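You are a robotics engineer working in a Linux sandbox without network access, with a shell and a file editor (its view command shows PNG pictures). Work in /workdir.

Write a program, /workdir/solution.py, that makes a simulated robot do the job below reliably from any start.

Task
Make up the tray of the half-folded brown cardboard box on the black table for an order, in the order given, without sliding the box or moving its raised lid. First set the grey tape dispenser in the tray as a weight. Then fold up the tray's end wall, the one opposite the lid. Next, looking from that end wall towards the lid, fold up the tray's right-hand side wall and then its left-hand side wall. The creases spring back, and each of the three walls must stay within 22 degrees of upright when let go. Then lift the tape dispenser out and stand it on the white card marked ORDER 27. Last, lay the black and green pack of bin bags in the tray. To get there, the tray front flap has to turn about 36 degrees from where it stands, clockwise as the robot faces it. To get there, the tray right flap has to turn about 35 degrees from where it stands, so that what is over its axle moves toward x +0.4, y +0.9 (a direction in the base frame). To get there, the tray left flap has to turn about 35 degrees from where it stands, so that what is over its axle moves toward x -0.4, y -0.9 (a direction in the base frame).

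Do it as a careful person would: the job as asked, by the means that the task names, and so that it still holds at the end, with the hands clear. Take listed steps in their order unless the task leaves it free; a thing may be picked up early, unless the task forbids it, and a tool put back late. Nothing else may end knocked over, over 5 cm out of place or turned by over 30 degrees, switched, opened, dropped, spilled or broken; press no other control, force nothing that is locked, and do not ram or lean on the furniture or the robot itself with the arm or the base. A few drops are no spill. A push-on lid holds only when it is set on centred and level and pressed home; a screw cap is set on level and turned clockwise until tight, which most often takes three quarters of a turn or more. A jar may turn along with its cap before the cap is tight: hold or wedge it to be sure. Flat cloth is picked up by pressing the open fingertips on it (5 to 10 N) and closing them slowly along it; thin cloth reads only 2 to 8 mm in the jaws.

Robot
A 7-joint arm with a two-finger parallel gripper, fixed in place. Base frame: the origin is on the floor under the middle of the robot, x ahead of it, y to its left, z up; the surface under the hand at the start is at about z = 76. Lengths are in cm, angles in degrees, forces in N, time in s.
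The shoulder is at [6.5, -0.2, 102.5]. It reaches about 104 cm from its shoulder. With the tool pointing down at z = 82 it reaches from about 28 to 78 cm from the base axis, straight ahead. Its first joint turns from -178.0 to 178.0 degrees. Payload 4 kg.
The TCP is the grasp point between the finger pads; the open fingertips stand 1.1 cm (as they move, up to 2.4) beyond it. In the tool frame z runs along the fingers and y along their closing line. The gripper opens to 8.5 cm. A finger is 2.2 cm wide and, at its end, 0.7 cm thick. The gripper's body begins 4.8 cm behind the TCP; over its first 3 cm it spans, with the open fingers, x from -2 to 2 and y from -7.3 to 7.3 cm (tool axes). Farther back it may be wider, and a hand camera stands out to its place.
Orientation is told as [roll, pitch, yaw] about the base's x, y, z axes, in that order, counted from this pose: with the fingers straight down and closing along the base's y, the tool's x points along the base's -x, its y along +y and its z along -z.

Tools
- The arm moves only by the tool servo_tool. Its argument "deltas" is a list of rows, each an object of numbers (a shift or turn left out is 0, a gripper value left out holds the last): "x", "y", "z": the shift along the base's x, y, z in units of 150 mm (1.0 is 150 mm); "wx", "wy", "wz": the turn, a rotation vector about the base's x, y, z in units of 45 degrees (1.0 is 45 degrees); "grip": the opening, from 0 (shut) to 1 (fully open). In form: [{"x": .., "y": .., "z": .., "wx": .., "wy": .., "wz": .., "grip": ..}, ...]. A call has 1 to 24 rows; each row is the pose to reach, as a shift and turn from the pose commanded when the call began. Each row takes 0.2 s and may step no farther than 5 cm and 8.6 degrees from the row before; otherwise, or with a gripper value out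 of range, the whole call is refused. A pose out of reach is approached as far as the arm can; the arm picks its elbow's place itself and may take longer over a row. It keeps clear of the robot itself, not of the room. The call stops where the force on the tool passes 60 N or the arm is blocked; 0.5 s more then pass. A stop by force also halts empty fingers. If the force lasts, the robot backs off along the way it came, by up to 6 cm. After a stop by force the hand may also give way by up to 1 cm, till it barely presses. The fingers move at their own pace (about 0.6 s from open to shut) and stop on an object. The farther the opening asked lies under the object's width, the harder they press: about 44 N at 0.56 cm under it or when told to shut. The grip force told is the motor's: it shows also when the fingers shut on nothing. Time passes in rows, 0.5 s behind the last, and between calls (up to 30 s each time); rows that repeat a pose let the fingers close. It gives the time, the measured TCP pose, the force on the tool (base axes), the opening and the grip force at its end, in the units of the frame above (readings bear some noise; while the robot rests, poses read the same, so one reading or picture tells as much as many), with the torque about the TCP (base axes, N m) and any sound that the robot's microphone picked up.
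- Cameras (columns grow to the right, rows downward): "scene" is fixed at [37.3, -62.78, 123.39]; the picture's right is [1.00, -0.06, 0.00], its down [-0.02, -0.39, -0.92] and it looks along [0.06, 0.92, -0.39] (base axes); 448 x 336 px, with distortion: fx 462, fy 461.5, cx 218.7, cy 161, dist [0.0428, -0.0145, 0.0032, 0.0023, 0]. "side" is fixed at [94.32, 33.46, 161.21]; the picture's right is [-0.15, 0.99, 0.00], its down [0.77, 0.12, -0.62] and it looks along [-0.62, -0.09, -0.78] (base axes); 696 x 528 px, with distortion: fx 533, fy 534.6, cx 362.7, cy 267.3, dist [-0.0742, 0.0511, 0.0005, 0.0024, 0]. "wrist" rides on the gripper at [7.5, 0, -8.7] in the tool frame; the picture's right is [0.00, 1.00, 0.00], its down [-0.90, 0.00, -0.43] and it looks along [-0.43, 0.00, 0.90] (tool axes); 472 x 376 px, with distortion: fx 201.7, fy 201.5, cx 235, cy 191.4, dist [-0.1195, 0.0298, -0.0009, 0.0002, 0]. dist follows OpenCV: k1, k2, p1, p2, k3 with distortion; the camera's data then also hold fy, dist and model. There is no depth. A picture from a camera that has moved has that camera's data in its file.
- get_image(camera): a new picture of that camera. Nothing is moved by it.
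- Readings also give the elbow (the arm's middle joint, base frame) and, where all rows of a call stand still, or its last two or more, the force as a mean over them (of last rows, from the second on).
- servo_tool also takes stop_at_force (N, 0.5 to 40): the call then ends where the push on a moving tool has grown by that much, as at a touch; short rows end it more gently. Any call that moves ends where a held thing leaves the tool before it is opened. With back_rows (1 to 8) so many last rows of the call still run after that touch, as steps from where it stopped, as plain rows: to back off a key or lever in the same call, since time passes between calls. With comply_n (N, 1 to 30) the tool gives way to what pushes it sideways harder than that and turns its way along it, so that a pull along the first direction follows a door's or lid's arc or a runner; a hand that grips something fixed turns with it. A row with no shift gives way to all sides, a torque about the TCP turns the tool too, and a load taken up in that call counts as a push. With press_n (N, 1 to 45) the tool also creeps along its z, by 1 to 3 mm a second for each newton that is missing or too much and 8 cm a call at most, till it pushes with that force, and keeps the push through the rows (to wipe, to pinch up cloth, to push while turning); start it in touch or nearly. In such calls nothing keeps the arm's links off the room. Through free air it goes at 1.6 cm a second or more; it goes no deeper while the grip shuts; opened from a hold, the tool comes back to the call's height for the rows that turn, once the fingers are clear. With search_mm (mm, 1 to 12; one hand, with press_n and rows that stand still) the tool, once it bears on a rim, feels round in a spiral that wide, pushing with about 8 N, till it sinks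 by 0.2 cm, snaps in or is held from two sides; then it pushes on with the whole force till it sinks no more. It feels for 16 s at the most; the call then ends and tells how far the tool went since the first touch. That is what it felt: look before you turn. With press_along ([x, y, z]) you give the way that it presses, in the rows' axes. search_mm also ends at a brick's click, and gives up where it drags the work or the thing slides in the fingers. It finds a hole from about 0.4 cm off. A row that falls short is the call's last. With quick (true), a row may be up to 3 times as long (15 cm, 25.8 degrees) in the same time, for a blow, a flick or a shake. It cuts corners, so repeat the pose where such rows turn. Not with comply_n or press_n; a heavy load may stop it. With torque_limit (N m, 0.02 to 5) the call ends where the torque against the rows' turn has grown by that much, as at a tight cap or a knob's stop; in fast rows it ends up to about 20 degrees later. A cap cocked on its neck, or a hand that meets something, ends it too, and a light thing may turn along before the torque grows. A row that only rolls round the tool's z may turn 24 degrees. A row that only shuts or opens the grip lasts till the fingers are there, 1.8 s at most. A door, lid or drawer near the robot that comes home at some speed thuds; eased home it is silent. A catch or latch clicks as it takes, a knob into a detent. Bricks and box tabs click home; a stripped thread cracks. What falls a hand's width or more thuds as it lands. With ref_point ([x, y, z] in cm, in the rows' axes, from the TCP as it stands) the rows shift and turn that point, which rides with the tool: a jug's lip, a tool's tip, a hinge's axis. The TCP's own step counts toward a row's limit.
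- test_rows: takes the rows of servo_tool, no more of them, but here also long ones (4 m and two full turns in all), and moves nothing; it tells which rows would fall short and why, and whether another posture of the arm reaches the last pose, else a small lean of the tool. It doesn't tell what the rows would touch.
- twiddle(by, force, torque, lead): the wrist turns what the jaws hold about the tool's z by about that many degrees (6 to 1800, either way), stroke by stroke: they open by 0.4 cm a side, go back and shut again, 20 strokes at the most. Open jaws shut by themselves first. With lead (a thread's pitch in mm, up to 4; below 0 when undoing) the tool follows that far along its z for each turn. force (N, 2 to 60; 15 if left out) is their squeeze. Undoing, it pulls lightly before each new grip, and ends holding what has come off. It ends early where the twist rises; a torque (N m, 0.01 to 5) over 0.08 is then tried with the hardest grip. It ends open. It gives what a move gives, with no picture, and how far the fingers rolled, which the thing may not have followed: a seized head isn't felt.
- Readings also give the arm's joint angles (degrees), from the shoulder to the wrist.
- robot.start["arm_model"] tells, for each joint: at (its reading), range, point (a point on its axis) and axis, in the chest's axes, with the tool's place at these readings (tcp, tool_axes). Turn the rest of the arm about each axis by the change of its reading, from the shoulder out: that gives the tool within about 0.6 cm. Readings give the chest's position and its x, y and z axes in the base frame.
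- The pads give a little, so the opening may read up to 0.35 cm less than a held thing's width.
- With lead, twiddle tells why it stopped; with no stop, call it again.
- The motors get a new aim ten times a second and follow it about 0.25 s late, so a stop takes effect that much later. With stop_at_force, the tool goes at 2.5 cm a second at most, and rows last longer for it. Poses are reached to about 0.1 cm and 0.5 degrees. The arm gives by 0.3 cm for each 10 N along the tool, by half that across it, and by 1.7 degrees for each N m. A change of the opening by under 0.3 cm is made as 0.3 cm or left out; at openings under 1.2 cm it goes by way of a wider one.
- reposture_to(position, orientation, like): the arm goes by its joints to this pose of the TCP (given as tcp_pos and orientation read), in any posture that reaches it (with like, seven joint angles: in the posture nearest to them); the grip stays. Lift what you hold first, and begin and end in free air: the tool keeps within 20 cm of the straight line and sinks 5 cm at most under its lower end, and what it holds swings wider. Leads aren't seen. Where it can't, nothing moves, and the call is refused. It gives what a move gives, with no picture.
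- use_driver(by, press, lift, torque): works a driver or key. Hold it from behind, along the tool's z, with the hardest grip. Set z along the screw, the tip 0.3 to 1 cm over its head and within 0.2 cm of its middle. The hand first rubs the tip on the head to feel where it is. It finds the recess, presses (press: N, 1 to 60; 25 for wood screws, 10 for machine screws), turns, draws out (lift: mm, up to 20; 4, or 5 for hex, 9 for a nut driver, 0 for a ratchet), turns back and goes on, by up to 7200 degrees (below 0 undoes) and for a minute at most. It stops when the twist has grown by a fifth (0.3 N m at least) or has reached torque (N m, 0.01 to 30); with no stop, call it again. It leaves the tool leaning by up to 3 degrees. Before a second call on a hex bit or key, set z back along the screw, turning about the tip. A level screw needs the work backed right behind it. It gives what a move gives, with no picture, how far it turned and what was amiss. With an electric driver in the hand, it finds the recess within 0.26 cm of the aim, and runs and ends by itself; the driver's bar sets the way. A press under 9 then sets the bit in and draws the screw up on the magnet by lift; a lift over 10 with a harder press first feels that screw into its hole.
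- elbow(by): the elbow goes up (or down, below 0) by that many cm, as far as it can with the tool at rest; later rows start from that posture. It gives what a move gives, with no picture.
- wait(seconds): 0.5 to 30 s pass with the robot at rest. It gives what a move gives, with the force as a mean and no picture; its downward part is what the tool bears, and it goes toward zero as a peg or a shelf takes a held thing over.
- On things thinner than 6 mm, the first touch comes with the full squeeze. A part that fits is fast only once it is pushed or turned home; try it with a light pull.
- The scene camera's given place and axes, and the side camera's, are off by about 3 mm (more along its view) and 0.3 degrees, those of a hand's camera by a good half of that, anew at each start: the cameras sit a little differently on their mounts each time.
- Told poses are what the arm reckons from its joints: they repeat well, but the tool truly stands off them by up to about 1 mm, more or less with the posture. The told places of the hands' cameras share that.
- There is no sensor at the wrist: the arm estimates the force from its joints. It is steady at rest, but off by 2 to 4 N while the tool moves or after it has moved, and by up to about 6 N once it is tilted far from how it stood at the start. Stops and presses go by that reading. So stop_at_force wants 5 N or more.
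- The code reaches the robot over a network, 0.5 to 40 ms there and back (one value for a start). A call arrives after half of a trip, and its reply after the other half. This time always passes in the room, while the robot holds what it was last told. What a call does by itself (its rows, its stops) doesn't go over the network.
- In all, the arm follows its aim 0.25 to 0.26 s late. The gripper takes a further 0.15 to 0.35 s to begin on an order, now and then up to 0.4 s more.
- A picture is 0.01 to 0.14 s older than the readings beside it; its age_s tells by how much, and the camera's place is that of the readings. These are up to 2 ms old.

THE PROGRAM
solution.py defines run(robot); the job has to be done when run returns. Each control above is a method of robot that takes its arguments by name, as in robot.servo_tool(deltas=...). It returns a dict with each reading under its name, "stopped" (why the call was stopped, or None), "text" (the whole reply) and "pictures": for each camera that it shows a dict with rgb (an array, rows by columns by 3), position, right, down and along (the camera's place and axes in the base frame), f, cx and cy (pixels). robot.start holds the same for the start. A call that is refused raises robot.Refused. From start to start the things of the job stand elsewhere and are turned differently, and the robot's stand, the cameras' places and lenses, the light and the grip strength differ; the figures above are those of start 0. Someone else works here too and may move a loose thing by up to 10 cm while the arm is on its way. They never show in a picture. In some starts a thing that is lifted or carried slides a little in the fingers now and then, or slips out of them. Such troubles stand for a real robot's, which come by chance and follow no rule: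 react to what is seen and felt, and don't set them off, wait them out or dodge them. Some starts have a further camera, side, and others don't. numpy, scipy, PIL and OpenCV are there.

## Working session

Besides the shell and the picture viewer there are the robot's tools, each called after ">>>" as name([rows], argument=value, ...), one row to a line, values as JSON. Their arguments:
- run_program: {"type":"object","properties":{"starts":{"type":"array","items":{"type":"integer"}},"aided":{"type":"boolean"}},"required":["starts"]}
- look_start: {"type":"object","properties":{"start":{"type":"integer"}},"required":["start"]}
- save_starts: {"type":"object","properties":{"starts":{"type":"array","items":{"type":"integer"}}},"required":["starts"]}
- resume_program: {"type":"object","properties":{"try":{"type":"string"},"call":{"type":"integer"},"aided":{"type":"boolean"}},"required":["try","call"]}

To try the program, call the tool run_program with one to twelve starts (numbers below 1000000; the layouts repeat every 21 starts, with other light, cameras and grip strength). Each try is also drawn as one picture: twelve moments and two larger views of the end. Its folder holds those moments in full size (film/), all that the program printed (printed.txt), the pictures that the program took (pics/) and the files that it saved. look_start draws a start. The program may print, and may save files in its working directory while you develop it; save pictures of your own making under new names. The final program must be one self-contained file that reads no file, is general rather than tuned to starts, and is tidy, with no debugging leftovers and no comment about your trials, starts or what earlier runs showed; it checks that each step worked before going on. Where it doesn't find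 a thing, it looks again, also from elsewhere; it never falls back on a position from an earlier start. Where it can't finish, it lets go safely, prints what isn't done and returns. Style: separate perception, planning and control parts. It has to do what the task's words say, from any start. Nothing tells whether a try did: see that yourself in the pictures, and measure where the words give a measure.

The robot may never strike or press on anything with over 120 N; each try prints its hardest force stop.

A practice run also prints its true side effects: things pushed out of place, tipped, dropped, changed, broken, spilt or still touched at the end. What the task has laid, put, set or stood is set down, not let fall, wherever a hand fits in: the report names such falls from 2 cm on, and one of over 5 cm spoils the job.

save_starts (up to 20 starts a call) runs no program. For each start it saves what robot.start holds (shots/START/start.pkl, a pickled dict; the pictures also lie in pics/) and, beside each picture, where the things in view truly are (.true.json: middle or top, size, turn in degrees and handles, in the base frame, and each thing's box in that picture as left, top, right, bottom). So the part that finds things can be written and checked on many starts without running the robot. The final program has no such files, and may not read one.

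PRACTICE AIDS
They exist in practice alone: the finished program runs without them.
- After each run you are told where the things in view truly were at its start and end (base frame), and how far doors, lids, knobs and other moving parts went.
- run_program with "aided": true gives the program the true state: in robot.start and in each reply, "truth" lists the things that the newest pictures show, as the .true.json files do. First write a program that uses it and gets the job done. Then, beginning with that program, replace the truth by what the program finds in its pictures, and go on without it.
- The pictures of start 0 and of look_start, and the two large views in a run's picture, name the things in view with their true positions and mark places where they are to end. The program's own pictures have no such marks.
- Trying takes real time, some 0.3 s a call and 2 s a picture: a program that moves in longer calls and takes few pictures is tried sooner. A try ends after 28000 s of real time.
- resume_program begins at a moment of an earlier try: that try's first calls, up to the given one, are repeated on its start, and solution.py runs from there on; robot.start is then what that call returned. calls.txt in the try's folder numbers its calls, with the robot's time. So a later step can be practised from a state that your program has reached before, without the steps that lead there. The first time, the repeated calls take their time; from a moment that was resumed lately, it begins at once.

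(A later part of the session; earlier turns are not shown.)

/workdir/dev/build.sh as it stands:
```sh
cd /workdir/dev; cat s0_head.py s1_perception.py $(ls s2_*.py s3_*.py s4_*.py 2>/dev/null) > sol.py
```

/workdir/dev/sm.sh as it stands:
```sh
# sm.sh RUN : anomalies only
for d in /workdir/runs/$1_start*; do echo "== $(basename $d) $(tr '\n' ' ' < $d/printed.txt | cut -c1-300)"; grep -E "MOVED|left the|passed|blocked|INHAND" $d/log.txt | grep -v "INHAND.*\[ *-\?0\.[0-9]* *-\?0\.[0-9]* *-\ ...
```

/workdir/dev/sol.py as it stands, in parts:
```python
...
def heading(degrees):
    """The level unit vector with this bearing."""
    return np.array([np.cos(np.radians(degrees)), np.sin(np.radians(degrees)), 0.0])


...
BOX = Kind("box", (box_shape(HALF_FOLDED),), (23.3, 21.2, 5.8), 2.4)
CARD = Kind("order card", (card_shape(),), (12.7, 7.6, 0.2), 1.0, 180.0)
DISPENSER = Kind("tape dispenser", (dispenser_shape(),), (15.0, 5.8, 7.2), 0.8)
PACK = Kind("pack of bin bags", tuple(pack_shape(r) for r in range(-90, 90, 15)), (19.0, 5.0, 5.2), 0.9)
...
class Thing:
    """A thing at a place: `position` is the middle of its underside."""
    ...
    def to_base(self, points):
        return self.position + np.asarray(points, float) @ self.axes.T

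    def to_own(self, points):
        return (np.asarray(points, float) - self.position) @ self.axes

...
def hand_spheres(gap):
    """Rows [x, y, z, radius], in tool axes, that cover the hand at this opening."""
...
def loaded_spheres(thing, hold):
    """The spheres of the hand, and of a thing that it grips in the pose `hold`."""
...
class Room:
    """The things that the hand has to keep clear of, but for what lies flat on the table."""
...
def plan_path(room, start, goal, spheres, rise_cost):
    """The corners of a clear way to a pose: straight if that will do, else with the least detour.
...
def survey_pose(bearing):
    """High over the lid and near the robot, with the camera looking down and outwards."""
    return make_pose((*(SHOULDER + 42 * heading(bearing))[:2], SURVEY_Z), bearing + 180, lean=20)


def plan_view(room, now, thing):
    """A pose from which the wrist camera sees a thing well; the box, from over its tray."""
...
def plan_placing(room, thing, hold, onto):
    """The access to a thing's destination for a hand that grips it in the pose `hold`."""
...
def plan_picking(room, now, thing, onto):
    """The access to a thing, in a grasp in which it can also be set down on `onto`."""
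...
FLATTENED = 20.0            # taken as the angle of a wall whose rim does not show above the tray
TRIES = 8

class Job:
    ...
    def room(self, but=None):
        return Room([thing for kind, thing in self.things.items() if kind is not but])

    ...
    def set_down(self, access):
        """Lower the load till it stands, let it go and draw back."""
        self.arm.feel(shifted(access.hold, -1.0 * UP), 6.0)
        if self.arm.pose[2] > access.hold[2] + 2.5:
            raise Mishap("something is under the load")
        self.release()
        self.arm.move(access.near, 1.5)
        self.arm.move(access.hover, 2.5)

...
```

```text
truly, at the start (base frame, cm): tape dispenser middle [82.0, 2.9, 79.6], turned 45.0 degrees; half-folded box middle [62.2, 26.9, 76.1], turned -25.0 degrees; tray front flap middle [50.2, 32.5, 78.4], turned to 54.0 degrees (shut 90.0, open 0.0); tray right flap middle [56.6, 16.1, 78.4], turned to 55.0 degrees (shut 90.0, open 0.0); tray left flap middle [66.9, 38.2, 78.4], turned to 55.0 degrees (shut 90.0, open 0.0); order card middle [38.2, 45.3, 76.1], turned 45.0 degrees; roll of bin bags middle [40.4, 65.7, 78.6], turned 45.0 degrees; tray right corner tab middle [46.5, 22.6, 79.8], turned to 81.0 degrees (shut 90.0, open 0.0); tray left corner tab middle [55.5, 42.2, 79.7], turned to 64.0 degrees (shut 90.0, open 0.0); lid right corner tab middle [73.5, 9.6, 100.7], turned to 85.4 degrees (shut 85.0, open 0.0); lid front flap middle [78.9, 19.1, 100.0], turned to 74.0 degrees (shut 74.0, open 0.0); lid right flap middle [72.3, 8.7, 88.5], turned to 73.0 degrees (shut 73.0, open 0.0); lid left corner tab middle [82.7, 29.4, 100.7], turned to 85.4 degrees (shut 85.0, open 0.0); lid top flap middle [79.9, 18.6, 87.4], turned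 to 82.0 degrees (shut 82.0, open 0.0); lid left flap middle [82.6, 30.9, 88.5], turned to 73.0 degrees (shut 73.0, open 0.0); lid right back tab middle [70.3, 9.1, 77.6], turned to 87.7 degrees (shut 88.0, open 0.0)
truly, at the end (base frame, cm): tape dispenser middle [37.9, 44.8, 79.8], turned -135.0 degrees; half-folded box middle [62.1, 26.8, 76.1], turned -25.0 degrees; tray front flap middle [51.0, 32.0, 78.8], turned to 77.9 degrees (shut 90.0, open 0.0); tray right flap middle [57.2, 17.3, 78.9], turned to 86.5 degrees (shut 90.0, open 0.0); tray left flap middle [66.2, 36.7, 78.9], turned to 89.3 degrees (shut 90.0, open 0.0); order card middle [38.2, 45.3, 76.1], turned 45.0 degrees; roll of bin bags middle [62.3, 26.8, 78.8], turned -25.0 degrees; lid right corner tab middle [73.5, 9.5, 100.7], turned to 85.4 degrees (shut 85.0, open 0.0); tray right corner tab middle [48.2, 22.7, 79.8], turned to 115.3 degrees (shut 90.0, open 0.0); lid front flap middle [78.8, 19.1, 100.0], turned to 74.0 degrees (shut 74.0, open 0.0); lid right flap middle [72.2, 8.6, 88.5], turned to 73.0 degrees (shut 73.0, open 0.0); tray left corner tab middle [56.2, 40.1, 79.8], turned to 119.3 degrees (shut 90.0, open 0.0); lid left corner tab middle [82.7, 29.3, 100.7], turned to 85.4 degrees (shut 85.0, open 0.0)
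truly, parts that move: tray front flap turns from 90 (shut) to 0 (open) degrees: 54 at the start, 53.9 to 99.7 on the way, 77.9 at the end; tray right flap turns from 90 (shut) to 0 (open) degrees: 55 at the start, 54.9 to 104.5 on the way, 86.5 at the end; tray left flap turns from 90 (shut) to 0 (open) degrees: 55 at the start, 54.9 to 107 on the way, 89.3 at the end; tray right corner tab turns from 90 (shut) to 0 (open) degrees: 81 at the start, 81 to 133.4 on the way, 115.3 at the end; tray left corner tab turns from 90 (shut) to 0 (open) degrees: 64 at the start, 64 to 136.8 on the way, 119.3 at the end; lid right corner tab turns from 85 (shut) to 0 (open) degrees: 85.4 at the start, 85.4 to 85.4 on the way, 85.4 at the end; lid front flap turns from 74 (shut) to 0 (open) degrees: 74 at the start, 74 to 74 on the way, 74 at the end; lid right flap turns from 73 (shut) to 0 (open) degrees: 73 at the start, 73 to 73 on the way, 73 at the end
Done.

start 50: the program ran to its end; ended at 249 s after 112 calls; force stops 0; side effects: none; picture: runs/022_start50/film.png
truly, at the start (base frame, cm): tape dispenser middle [67.9, 2.9, 79.6], turned 45.0 degrees; half-folded box middle [48.1, 26.9, 76.1], turned -25.0 degrees; tray front flap middle [36.0, 32.5, 78.4], turned to 54.0 degrees (shut 90.0, open 0.0); tray right flap middle [42.5, 16.1, 78.4], turned to 55.0 degrees (shut 90.0, open 0.0); tray left flap middle [52.8, 38.1, 78.4], turned to 55.0 degrees (shut 90.0, open 0.0); order card middle [24.0, 45.3, 76.1], turned 45.0 degrees; roll of bin bags middle [26.2, 65.7, 78.6], turned 45.0 degrees; lid right corner tab middle [59.4, 9.6, 100.7], turned to 85.4 degrees (shut 85.0, open 0.0); lid front flap middle [64.7, 19.1, 100.0],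 turned to 74.0 degrees (shut 74.0, open 0.0); lid right flap middle [58.1, 8.7, 88.5], turned to 73.0 degrees (shut 73.0, open 0.0); lid top flap middle [65.8, 18.6, 87.4], turned to 82.0 degrees (shut 82.0, open 0.0); lid left corner tab middle [68.6, 29.3, 100.7], turned to 85.4 degrees (shut 85.0, open 0.0); lid right back tab middle [56.2, 9.1, 77.6], turned to 87.7 degrees (shut 88.0, open 0.0); tray right corner tab middle [32.4, 22.6, 79.8], turned to 81.0 degrees (shut 90.0, open 0.0); lid left flap middle [68.5, 30.9, 88.5], turned to 73.0 degrees (shut 73.0, open 0.0); lid back flap middle [61.5, 20.6, 76.1], turned to -0.0 degrees (shut 98.0, open 0.0)
truly, at the end (base frame, cm): tape dispenser middle [24.0, 45.4, 79.8], turned 45.0 degrees; half-folded box middle [48.1, 26.9, 76.1], turned -25.0 degrees; tray front flap middle [37.0, 32.1, 78.8], turned to 78.8 degrees (shut 90.0, open 0.0); tray right flap middle [43.1, 17.5, 78.9], turned to 89.3 degrees (shut 90.0, open 0.0); tray left flap middle [52.2, 36.8, 78.9], turned to 87.2 degrees (shut 90.0, open 0.0); order card middle [24.1, 45.3, 76.1], turned 45.0 degrees; roll of bin bags middle [48.3, 26.9, 78.8], turned -25.0 degrees; lid right corner tab middle [59.4, 9.6, 100.7], turned to 85.4 degrees (shut 85.0, open 0.0); lid front flap middle [64.7, 19.1, 100.0], turned to 74.0 degrees (shut 74.0, open 0.0); lid left corner tab middle [68.6, 29.4, 100.7], turned to 85.4 degrees (shut 85.0, open 0.0); lid right flap middle [58.1, 8.7, 88.5], turned to 73.0 degrees (shut 73.0, open 0.0); tray right corner tab middle [34.1, 23.0, 79.7], turned to 121.2 degrees (shut 90.0, open 0.0); lid top flap middle [65.8, 18.6, 87.4], turned to 82.0 degrees (shut 82.0, open 0.0); tray left corner tab middle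 [42.2, 40.2, 79.7], turned to 117.6 degrees (shut 90.0, open 0.0); lid left flap middle [68.5, 30.9, 88.5], turned to 73.0 degrees (shut 73.0, open 0.0); lid right back tab middle [56.2, 9.1, 77.6], turned to 87.7 degrees (shut 88.0, open 0.0)
truly, parts that move: tray front flap turns from 90 (shut) to 0 (open) degrees: 54 at the start, 53.9 to 101 on the way, 78.8 at the end; tray right flap turns from 90 (shut) to 0 (open) degrees: 55 at the start, 54.9 to 107.2 on the way, 89.3 at the end; tray left flap turns from 90 (shut) to 0 (open) degrees: 55 at the start, 54.9 to 104.8 on the way, 87.2 at the end; lid right corner tab turns from 85 (shut) to 0 (open) degrees: 85.4 at the start, 85.4 to 85.4 on the way, 85.4 at the end; lid front flap turns from 74 (shut) to 0 (open) degrees: 74 at the start, 74 to 74 on the way, 74 at the end; lid right flap turns from 73 (shut) to 0 (open) degrees: 73 at the start, 73 to 73 on the way, 73 at the end; lid top flap turns from 82 (shut) to 0 (open) degrees: 82 at the start, 82 to 82 on the way, 82 at the end; lid left corner tab turns from 85 (shut) to 0 (open) degrees: 85.4 at the start, 85.4 to 85.4 on the way, 85.4 at the end
Done.

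start 51: the program ran to its end; ended at 281 s after 122 calls; force stops 0; side effects: none; picture: runs/022_start51/film.png
truly, at the start (base frame, cm): tape dispenser middle [82.0, 2.8, 79.6], turned 45.0 degrees; half-folded box middle [62.2, 26.9, 76.1], turned -25.0 degrees; tray front flap middle [50.2, 32.5, 78.4], turned to 54.0 degrees (shut 90.0, open 0.0); tray right flap middle [56.6, 16.0, 78.4], turned to 55.0 degrees (shut 90.0, open 0.0); tray left flap middle [66.9, 38.1, 78.4], turned to 55.0 degrees (shut 90.0, open 0.0); order card middle [38.2, 45.3, 76.1], turned 45.0 degrees; roll of bin bags middle [40.4, 65.7, 78.6], turned 45.0 degrees; tray right corner tab middle [46.5, 22.6, 79.8], turned to 81.0 degrees (shut 90.0, open 0.0); tray left corner tab middle [55.5, 42.1, 79.7], turned to 64.0 degrees (shut 90.0, open 0.0); box lid middle [12.5, 75.0, 106.5], turned to -0.0 degrees (shut 0.0, open 98.0); box lid middle [12.3, 75.5, 100.1], turned to -0.0 degrees (shut 0.0, open 98.0); takeaway box middle [12.2, 74.7, 104.6], turned -138.0 degrees
truly, at the end (base frame, cm): tape dispenser middle [38.1, 45.1, 79.8], turned -135.0 degrees; half-folded box middle [62.2, 26.8, 76.1], turned -25.0 degrees; tray front flap middle [51.2, 32.0, 78.8], turned to 78.7 degrees (shut 90.0, open 0.0); tray right flap middle [57.2, 17.3, 78.9], turned to 87.3 degrees (shut 90.0, open 0.0); tray left flap middle [66.2, 36.6, 78.9], turned to 90.8 degrees (shut 90.0, open 0.0); order card middle [38.2, 45.2, 76.1], turned 45.0 degrees; roll of bin bags middle [62.5, 26.6, 78.8], turned -25.0 degrees; lid right corner tab middle [73.5, 9.5, 100.7], turned to 85.4 degrees (shut 85.0, open 0.0); tray right corner tab middle [48.3, 22.8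, 79.7], turned to 117.5 degrees (shut 90.0, open 0.0); lid front flap middle [78.9, 19.1, 100.0], turned to 74.0 degrees (shut 74.0, open 0.0); lid right flap middle [72.3, 8.6, 88.5], turned to 73.0 degrees (shut 73.0, open 0.0); tray left corner tab middle [56.2, 40.0, 79.7], turned to 122.5 degrees (shut 90.0, open 0.0); lid left corner tab middle [82.7, 29.3, 100.7], turned to 85.4 degrees (shut 85.0, open 0.0)
truly, parts that move: tray front flap turns from 90 (shut) to 0 (open) degrees: 54 at the start, 53.9 to 100.3 on the way, 78.7 at the end; tray right flap turns from 90 (shut) to 0 (open) degrees: 55 at the start, 54.9 to 105.2 on the way, 87.3 at the end; tray left flap turns from 90 (shut) to 0 (open) degrees: 55 at the start, 54.9 to 108.2 on the way, 90.8 at the end; tray right corner tab turns from 90 (shut) to 0 (open) degrees: 81 at the start, 81 to 134.9 on the way, 117.5 at the end; tray left corner tab turns from 90 (shut) to 0 (open) degrees: 64 at the start, 64 to 139.3 on the way, 122.5 at the end; box lid turns from 0 (shut) to 98 (open) degrees: -0 at the start, -0 to -0 on the way, -0 at the end; box lid turns from 0 (shut) to 98 (open) degrees: -0 at the start, -0 to -0 on the way, -0 at the end; box lid turns from 0 (shut) to 98 (open) degrees: -0 at the start, -0 to -0 on the way, -0 at the end
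Trying again: the pack of bin bags is not where it was.
Done.
```

```bash
cd /workdir; bash dev/sm.sh 022 | grep -v "^\[[0-9.]*, 54.9"; sed -n '22,60p' runs/022_start47/log.txt | cut -c1-150; echo; grep -B3 -A12 "row [0-9]*: the force on the tool changed" runs/022_start43/log.txt | grep -v flaps | awk 'NR>16 && NR<48' | cut -c1-160
```

```text
== 022_start40 Done. 
== 022_start41 Trying again: the tape dispenser is not where it was. Done. 
[ 55.2 #14] MOVED tape d [75.   2.9 79.6] -> [79.2 -4.7 79.6] 48.0 0 tcp [71.52, -0.73, 85.24]
== 022_start42 Trying again: the pack of bin bags is not where it was. Done. 
[208.8 #92] MOVED roll o [22.7 62.2 78.6] -> [13.2 60.3 78.6] 37.0 2 tcp [22.78, 62.06, 83.2]
== 022_start43 Trying again: something is under the load. Done. 
== 022_start44 Done. 
== 022_start45 Done. 
== 022_start46 Trying again: the tape dispenser is not where it was. Done. 
[ 59.5 #15] MOVED tape d [71.4  6.4 79.6] -> [77.3 12.7 79.6] 45.0 0 tcp [74.14, 9.41, 85.05]
== 022_start47 Trying again: the tape dispenser is not where it was. Trying again: the thing slipped out of the fingers. Stopped, because the tape dispenser was not found. Not done: set the tape dispenser in the tray; fold up the end wall; fold up the right-hand wall; fold up the left-hand wall; see that all three
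[ 62.6 #15] MOVED tape d [71.4  6.4 79.6] -> [68.   2.1 79.6] 44.0 0 tcp [74.01, 9.15, 85.19]
[102.9 #34] INHAND tape d [ -4.   12.5 -23.5] tilt 89 gap 4.32 at [61.  -8.1 64.6]
[102.9 #34] stop stopped in row 5: the held thing left the tool; the commanded pose is  [51.89, 1.34, 88.07] F [0.0, 0.2, 2.9]

== 022_start48 Trying again: the tape dispenser is not where it was. Trying again: the thing slipped out of the fingers. Done. 
[ 60.6 #15] MOVED tape d [64.3 -0.7 79.6] -> [69.7 -2.9 79.6] 46.0 0 tcp [67.78, 3.01, 85.28]
[ 95.5 #33] INHAND tape d [-0.3  0.3 -8.3] tilt 0 gap 2.45 at [69.7 -2.6 79.6]
[ 95.5 #33] stop stopped in row 6: the held thing left the tool; the commanded pose is  [69.33, -2.59, 87.86] F [0.7, -0.2, -0.4]
== 022_start49 Done. 
== 022_start50 Done. 
== 022_start51 Trying again: the pack of bin bags is not where it was. Done. 
[213.2 #92] MOVED roll o [40.4 65.7 78.6] -> [45.4 63.8 78.6] 44.0 2 tcp [39.96, 65.5, 83.24]
[ 57.4 #14] p05 tape disp 0.68 err -0.2 0.1 -180 h 17 0.7s
[ 62.6 #15] MOVED tape d [71.4  6.4 79.6] -> [68.   2.1 79.6] 44.0 0 tcp [74.01, 9.15, 85.19]
[ 62.6 #15]   mv [74.0, 9.1, 85.2, -135.0, 0.0, 0.0] 0.5 8.0 j [8, 64, 2, 36, -2, 81, 38]
[ 62.6 #16] p06 tape disp 0.65 err 0.6 0.1 1 h 9 0.7s
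[ 65.6 #17]   mv [74.0, 9.2, 89.0, -135.1, 0.0, -0.2] 0.5 15.0 j [8, 62, 2, 31, -2, 86, 38]
[ 70.0 #18]   mv [70.2, -3.9, 103.2, -80.1, 0.0, -0.1] 4.0  j [-5, 53, -6, 25, 5, 102, 102]
[ 72.9 #19]   mv [58.5, 7.1, 107.4, -25.1, 0.0, 0.0] 4.0  j [-1, 32, -17, 60, 9, 90, 141]
[ 74.8 #20]   mv [50.5, 31.1, 97.4, -25.1, 0.0, 0.0] 4.0  j [24, 36, -20, 71, 12, 75, 111]
[ 74.8 #21] p07 box 0.50 err -0.2 0.1 -0 h 21 1.7s
[ 79.2 #22]   mv [53.7, 6.5, 97.1, -15.1, 0.0, -30.0] 4.0  j [10, 14, -9, 114, 37, 31, 118]
[ 79.2 #23] p08 tape disp 0.64 err 0.3 0.1 -1 h 21 0.7s
[ 82.7 #24]   mv [56.9, 0.5, 99.1, -76.0, 0.0, -14.9] 4.0  j [10, 28, 1, 81, 15, 70, 90]
[ 86.0 #25]   mv [68.2, 2.4, 93.2, -136.9, 0.0, 0.0] 4.0  j [6, 48, 9, 53, -6, 79, 45]
[ 86.0 #26] p09 tape disp 0.59 err 0.1 0.1 179 h 17 0.6s
[ 90.6 #27]   mv [68.0, 2.3, 85.2, -136.8, 0.0, 0.0] 0.5 8.0 j [6, 52, 8, 62, -7, 67, 45]
[ 90.6 #28] p10 tape disp 0.55 err 0.5 0.1 -1 h 9 0.6s
[ 92.2 #29]   mv [68.0, 2.2, 85.2, -136.9, 0.0, 0.0] 0.5 8.0 j [5, 52, 8, 62, -7, 67, 45]
[ 95.3 #30]   mv [68.0, 2.2, 79.0, -136.9, 0.0, 0.0] 0.5 8.0 j [6, 56, 9, 64, -8, 60, 46]
[ 95.3 #31] p11 tape disp 0.77 err 0.3 0.0 0 h 3 0.8s
[ 99.7 #33] INHAND tape d [0.1 0.  0.5] tilt 1 gap 5.85 at [67.9  2.3 88.5]
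[ 99.7 #33]   mv [68.0, 2.2, 88.0, -136.9, 0.0, 0.0] 1.5  j [6, 50, 9, 59, -7, 71, 46]
[102.9 #34] INHAND tape d [ -4.   12.5 -23.5] tilt 89 gap 4.32 at [61.  -8.1 64.6]
[102.9 #34] stop stopped in row 5: the held thing left the tool; the commanded pose is  [51.89, 1.34, 88.07] F [0.0, 0.2, 2.9]
[102.9 #34]   mv [51.9, 1.4, 88.1, -153.9, -0.1, 0.2] 4.0  j [10, 30, 12, 99, -8, 51, 32]
[106.2 #36]   mv [51.9, 1.3, 90.1, -153.8, -0.2, 0.3] 0.5 15.0 j [10, 29, 12, 97, -8, 54, 32]
[107.8 #37]   mv [47.5, 8.7, 91.8, -121.6, -0.1, 0.2] 4.0  j [14, 23, 3, 102, -2, 54, 49]
[110.1 #38]   mv [46.8, 23.6, 95.4, -57.3, -0.0, 0.1] 4.0  j [20, 28, -15, 89, 8, 64, 86]
[111.7 #39]   mv [50.4, 31.0, 97.2, -25.1, 0.0, 0.0] 4.0  j [24, 37, -21, 70, 13, 75, 111]
[111.7 #40] p12 box 0.50 err -0.2 0.1 -0 h 21 1.4s
[116.0 #41]   mv [49.7, 2.8, 101.9, -33.9, 0.0, 0.0] 4.0  j [-10, 20, -19, 88, 7, 73, 136]
[116.0 #42] p13 tape disp 0.34 err -24.4 10.2 12 h 26 0.7s
[122.4 #43]   mv [47.4, -7.3, 114.0, -190.0, 0.0, 20.0] 4.0  j [-9, 0, 1, 93, 0, 67, 0]
[124.4 #45]   mv [44.1, 17.7, 114.0, -155.0, 0.0, 20.0] 4.0  j [9, 1, -17, 92, 1, 68, 0]
[126.4 #47]   mv [27.0, 36.4, 114.0, -120.0, 0.0, 20.0] 4.0  j [26, 1, -34, 92, 1, 67, 0]
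[126.4 #48] p16 tape disp 0.50 err -11.0 24.6 -94 h 38 2.5s
[126.4 #48] p16 tape disp 0.60 err -57.6 7.8 178 h 38 2.2s
[126.4 #48] p16 tape disp 0.42 err -67.4 -12.1 34 h 38 2.3s
[135.0 #49]   mv [24.8, 38.3, 101.9, -124.0, 0.0, 0.0] 4.0  j [39, 21, -35, 90, 12, 73, -19]
[135.0 #50] p17 tape disp 0.41 err -67.8 9.2 179 h 26 0.6s

[180.4 #77] p18 order car 0.37 err 13.9 5.4 -3 h 12 0.4s
[184.1 #78] stop stopped in row 14: the force on the tool changed by as much as was ask [31.09, 45.5, 82.27] F [0.5, -1.3, -5.0]
[184.1 #78]   mv [31.1, 45.5, 78.2, -134.9, 0.0, 0.0] 0.5 6.0 j [83, 46, 38, 90, -33, 55, 10]
[185.1 #79] stop stopped in row 2: the force on the tool changed by as much as was aske [31.08, 45.51, 82.26] F [0.9, -1.4, -4.9]
[185.1 #79]   mv [31.1, 45.5, 78.2, -134.9, 0.0, 0.0] 0.5 6.0 j [83, 46, 38, 90, -32, 55, 10]
[186.4 #80]   mv [31.1, 45.5, 88.2, -135.2, -0.1, 0.3] 1.5  j [84, 41, 40, 87, -28, 62, 7]
[190.1 #81]   mv [55.5, 26.9, 88.2, -25.3, 0.0, 0.0] 4.0  j [35, 42, 12, 76, -9, 63, 133]
[193.3 #82] stop stopped in row 14: the force on the tool changed by as much as was ask [55.51, 26.89, 82.24] F [0.2, -1.0, -4.2]
[193.3 #82]   mv [55.5, 26.9, 78.2, -25.3, 0.0, 0.0] 0.5 6.0 j [34, 47, 10, 78, -9, 56, 133]
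[194.3 #83] stop stopped in row 2: the force on the tool changed by as much as was aske [55.47, 26.87, 82.25] F [-0.1, -0.2, -4.5]
[194.3 #83]   mv [55.5, 26.9, 78.2, -25.3, 0.0, 0.0] 0.5 6.0 j [34, 47, 10, 78, -9, 56, 133]
[195.3 #84] stop stopped in row 3: the force on the tool changed by as much as was aske [55.44, 26.88, 82.25] F [1.1, -1.0, -5.6]
[195.3 #84]   mv [55.5, 26.9, 78.2, -25.2, -0.1, 0.2] 0.5 6.0 j [34, 47, 10, 79, -9, 55, 133]
[196.3 #85] stop stopped in row 2: the force on the tool changed by as much as was aske [55.46, 26.91, 82.25] F [1.8, -1.5, -4.5]
[196.3 #85]   mv [55.5, 26.9, 78.2, -25.2, -0.1, 0.2] 0.5 6.0 j [33, 47, 9, 79, -8, 56, 133]
[200.7 #87]   mv [55.5, 27.0, 89.0, -25.2, 0.0, 0.2] 0.5 15.0 j [33, 42, 9, 74, -7, 64, 131]
[203.1 #88]   mv [28.8, 44.4, 101.9, 25.1, 0.0, 0.0] 4.0  j [60, 27, -5, 76, 3, 77, 141]
[203.1 #89] p19 order car 0.84 err 0.1 0.0 -0 h 26 0.2s
[206.1 #90]   mv [49.3, 27.5, 101.2, -5.2, 0.0, -8.0] 4.0  j [40, 25, 7, 81, 3, 68, 140]
[206.1 #91] p20 tape disp 0.76 err 0.2 0.1 -0 h 25 1.1s
[208.6 #92]   mv [55.4, 27.0, 93.4, -25.3, 0.0, 0.0] 4.0  j [34, 40, 10, 70, -7, 71, 131]
[208.6 #93] p21 tape disp 0.78 err 0.1 0.0 -0 h 17 1.0s
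[213.7 #94]   mv [55.3, 27.0, 85.4, -25.5, 0.0, 0.0] 0.5 8.0 j [34, 44, 10, 78, -8, 59, 132]
[213.7 #95] p22 tape disp 0.78 err 0.2 0.1 -0 h 9 1.1s
[215.9 #96]   mv [55.3, 27.0, 85.4, -25.5, 0.0, 0.0] 0.5 8.0 j [34, 44, 10, 77, -8, 59, 132]
[219.0 #97]   mv [55.3, 27.0, 79.2, -25.5, 0.0, 0.0] 0.5 8.0 j [34, 49, 9, 81, -8, 50, 132]
--
[224.2 #100]   mv [55.3, 27.0, 88.2, -25.5, 0.0, 0.0] 1.5  j [34, 42, 10, 75, -7, 64, 131]
[227.8 #101]   mv [31.1, 45.4, 88.2, -135.1, 0.0, 0.0] 4.0  j [83, 41, 38, 86, -28, 62, 7]
[227.8 #102] p24 order car 0.36 err 13.5 5.7 -0 h 12 0.4s
[232.8 #103] stop stopped in row 20: the force on the tool changed by as much as was ask [31.02, 45.42, 79.25] F [1.0, -2.2, -4.3]
```

```bash
cd /workdir; grep INHAND runs/022_start43/log.txt | cut -c1-120; echo; for d in runs/01[2-8]_* runs/022_*; do n=$(grep -c INHAND $d/log.txt); echo -n "$(basename $d | sed 's/.*start//'):"; grep INHAND $d/log.txt | sed -E 's/.*INHAND (.).*\[ *(\S+) +(\S+) +(\S+) *\] tilt ([0-9]+).*/\1\4\/\5/' | tr '\n' ' '; echo; done | awk 'NF>3'
```

```text
[ 66.5 #20] INHAND tape d [-0.1  0.   0.6] tilt 0 gap 5.81 at [76.4 -0.1 88.6]
[176.8 #75] INHAND tape d [-0.2 -0.  -2.4] tilt 0 gap 5.81 at [55.3 27.  85.7]
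[224.2 #100] INHAND tape d [-0.1 -0.   0.6] tilt 1 gap 5.81 at [55.3 27.  88.9]
[272.1 #123] INHAND roll o [-0.6  0.  -0.3] tilt 1 gap 4.99 at [33.4 65.8 87.6]

1:t0.6/0 t0.5/0 t-0.2/1 r-0.3/1 r-0.1/5 r-0.2/1 
7:t0.4/1 t0.6/1 r-0.4/2 r0.1/3 
2:t0.5/0 t-8.4/0 t0.5/1 r-0.4/2 
3:t0.6/0 t0.7/0 r-0.4/2 r-0.8/2 
11:t0.6/0 t-0./0 t0.6/1 t0./1 r-0.3/1 
12:t0.6/0 t0.1/0 t0.5/1 r-0.3/2 
15:t0.5/1 t0.4/1 t0./0 r-0.5/3 
16:t0.5/0 t-5.7/0 t0.6/1 r-0.3/3 r-9.5/2 r-9.6/114 
19:t0.6/1 t0.5/0 r-0.4/3 r-0.6/0 
25:t0.5/1 t0.7/0 t0.5/0 r-0.4/1 
28:t0.6/1 t0.5/0 t-8.4/1 t-5.6/13 t0.5/1 r-0.5/1 r-0.8/2 
38:t0.5/1 t0.7/1 r-0.3/0 r-0.2/3 
43:t0.6/0 t-2.4/0 t0.6/1 r-0.3/1 
48:t-8.3/0 t0.5/1 t0./1 t0.7/1 r-0.4/3 
49:t0.6/0 t0.1/2 t-0.2/4 t-0.2/1 t0.8/0 r-0.4/1 
```

```bash
cd /workdir/dev; sed -i 's/if self.arm.pose\[2\] > access.hold\[2\] + 2.5:/if self.arm.pose[2] > access.hold[2] + MOST_SLIDE:/; s/^TRIES = 8/MOST_SLIDE = 3.8            # by which a thing can sink in the fingers and still be held\nTRIES = 8/' s4_job.py; ./build.sh; cat > evr.py <<'E'
# planner test with the dispenser moved at random
from sol import *
import sys,time
np.set_printoptions(precision=1,suppress=True,linewidth=200)
rng=np.random.default_rng(int(sys.argv[1])); N=int(sys.argv[2]); bad=0; out=[]
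for it in range(N):
    off=np.array([[0,0],[10.6,3.5],[7.1,7.1],[17.7,3.5],[3.5,-3.5],[-3.5,3.5],[7.1,0],[0,7.1],[17.7,3.5]][rng.integers(9)])
    mk=lambda k,x,y,yaw:Thing(k,k.shapes[len(k.shapes)//2],np.array([x+off[0],y+off[1],76.]),yaw)
    W={BOX:mk(BOX,44.5,23.3,-25),CARD:mk(CARD,20.5,41.7,45),PACK:mk(PACK,22.7,62.2,45)}
    while True:
        d=heading(rng.uniform(0,360))*rng.uniform(4,10); D=mk(DISPENSER,64.3+d[0],-.7+d[1],45+rng.uniform(-12,12))
        gap=Room([W[BOX]]).tree.query(D.to_base(D.shape.cloud))[0].min(); q=W[BOX].to_own(D.position)
        if d@heading(45)>-6 and gap>1.5 and (q[0]>21 or q[1]<-14): break
    W[DISPENSER]=D; room=lambda but=None:Room([t for k,t in W.items() if k is not but]); now=plan_view(room(),survey_pose(0),W[BOX]); stage='view'
    try:
        v=plan_view(room(),now,D); stage='path to view'; plan_path(room(),now,v,hand_spheres(8.5),0); stage='pick'
        a=plan_picking(room(DISPENSER),v,D,W[BOX]); stage='path to hover'; plan_path(room(),v,a.hover,hand_spheres(8.5),0)
        b=plan_placing(room(DISPENSER),D,a.hold,W[BOX]); stage='carry'; t=time.process_time(); p=plan_path(room(DISPENSER),a.lifted,b.lifted,loaded_spheres(D,a.hold),3.)
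        top=max(x[2] for x in p)
        if top>89 or a.room<0.5: print('  ok',off,q[:2],'gap %.1f room %.1f top %.0f lean %.0f t %.1f'%(gap,a.room,top,a.hold[5],time.process_time()-t),flush=True)
    except Mishap as m: bad+=1; print('FAIL',stage,off,q[:2],'yaw %.0f gap %.1f'%(D.yaw,gap),flush=True)
print(bad,'of',N)
E
OMP_NUM_THREADS=1 timeout 550 python evr.py 1 40 > /tmp/a.txt & OMP_NUM_THREADS=1 timeout 550 python evr.py 2 40 > /tmp/b.txt; wait; cat /tmp/a.txt /tmp/b.txt
```

```text
FAIL pick [ 3.5 -3.5] [ 22.9 -12.5] yaw 39 gap 1.7
FAIL pick [17.7  3.5] [25.3 -9.3] yaw 56 gap 3.6
FAIL pick [17.7  3.5] [33.4 -6. ] yaw 54 gap 10.4
FAIL pick [17.7  3.5] [24.9 -9.1] yaw 48 gap 2.8
FAIL pick [0 0] [ 24.1 -12.5] yaw 39 gap 2.8
FAIL pick [17.7  3.5] [ 35.3 -16.4] yaw 52 gap 14.4
FAIL pick [17.7  3.5] [26.  -8.3] yaw 35 gap 1.8
FAIL pick [17.7  3.5] [23.7 -9.5] yaw 47 gap 1.6
8 of 40
FAIL pick [17.7  3.5] [32.5 -9.7] yaw 55 gap 10.5
FAIL pick [17.7  3.5] [35.1 -7.3] yaw 46 gap 11.4
FAIL pick [17.7  3.5] [ 36.5 -14.3] yaw 54 gap 15.2
  ok [7.1 0. ] [ 22.1 -14.8] gap 1.9 room 0.3 top 88 lean 30 t 1.2
3 of 40
```

```bash
cd /workdir && wc -l dev/s*.py && cat dev/mk.sh
```

```text
   255 dev/s0_head.py
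   379 dev/s1_perception.py
   309 dev/s2_planning.py
    81 dev/s3_control.py
   330 dev/s4_job.py
    12 dev/sheet.py
  1354 dev/sol.py
  2720 total
# mk.sh dbg|final
cd /workdir/dev; ./build.sh
if [ "$1" = dbg ]; then cat sol.py dbg.py > ../solution.py; else cp sol.py ../solution.py; fi
if [ -n "$2" ]; then sed -i "s/^_ONLY=None/_ONLY=$2/" ../solution.py; fi
```

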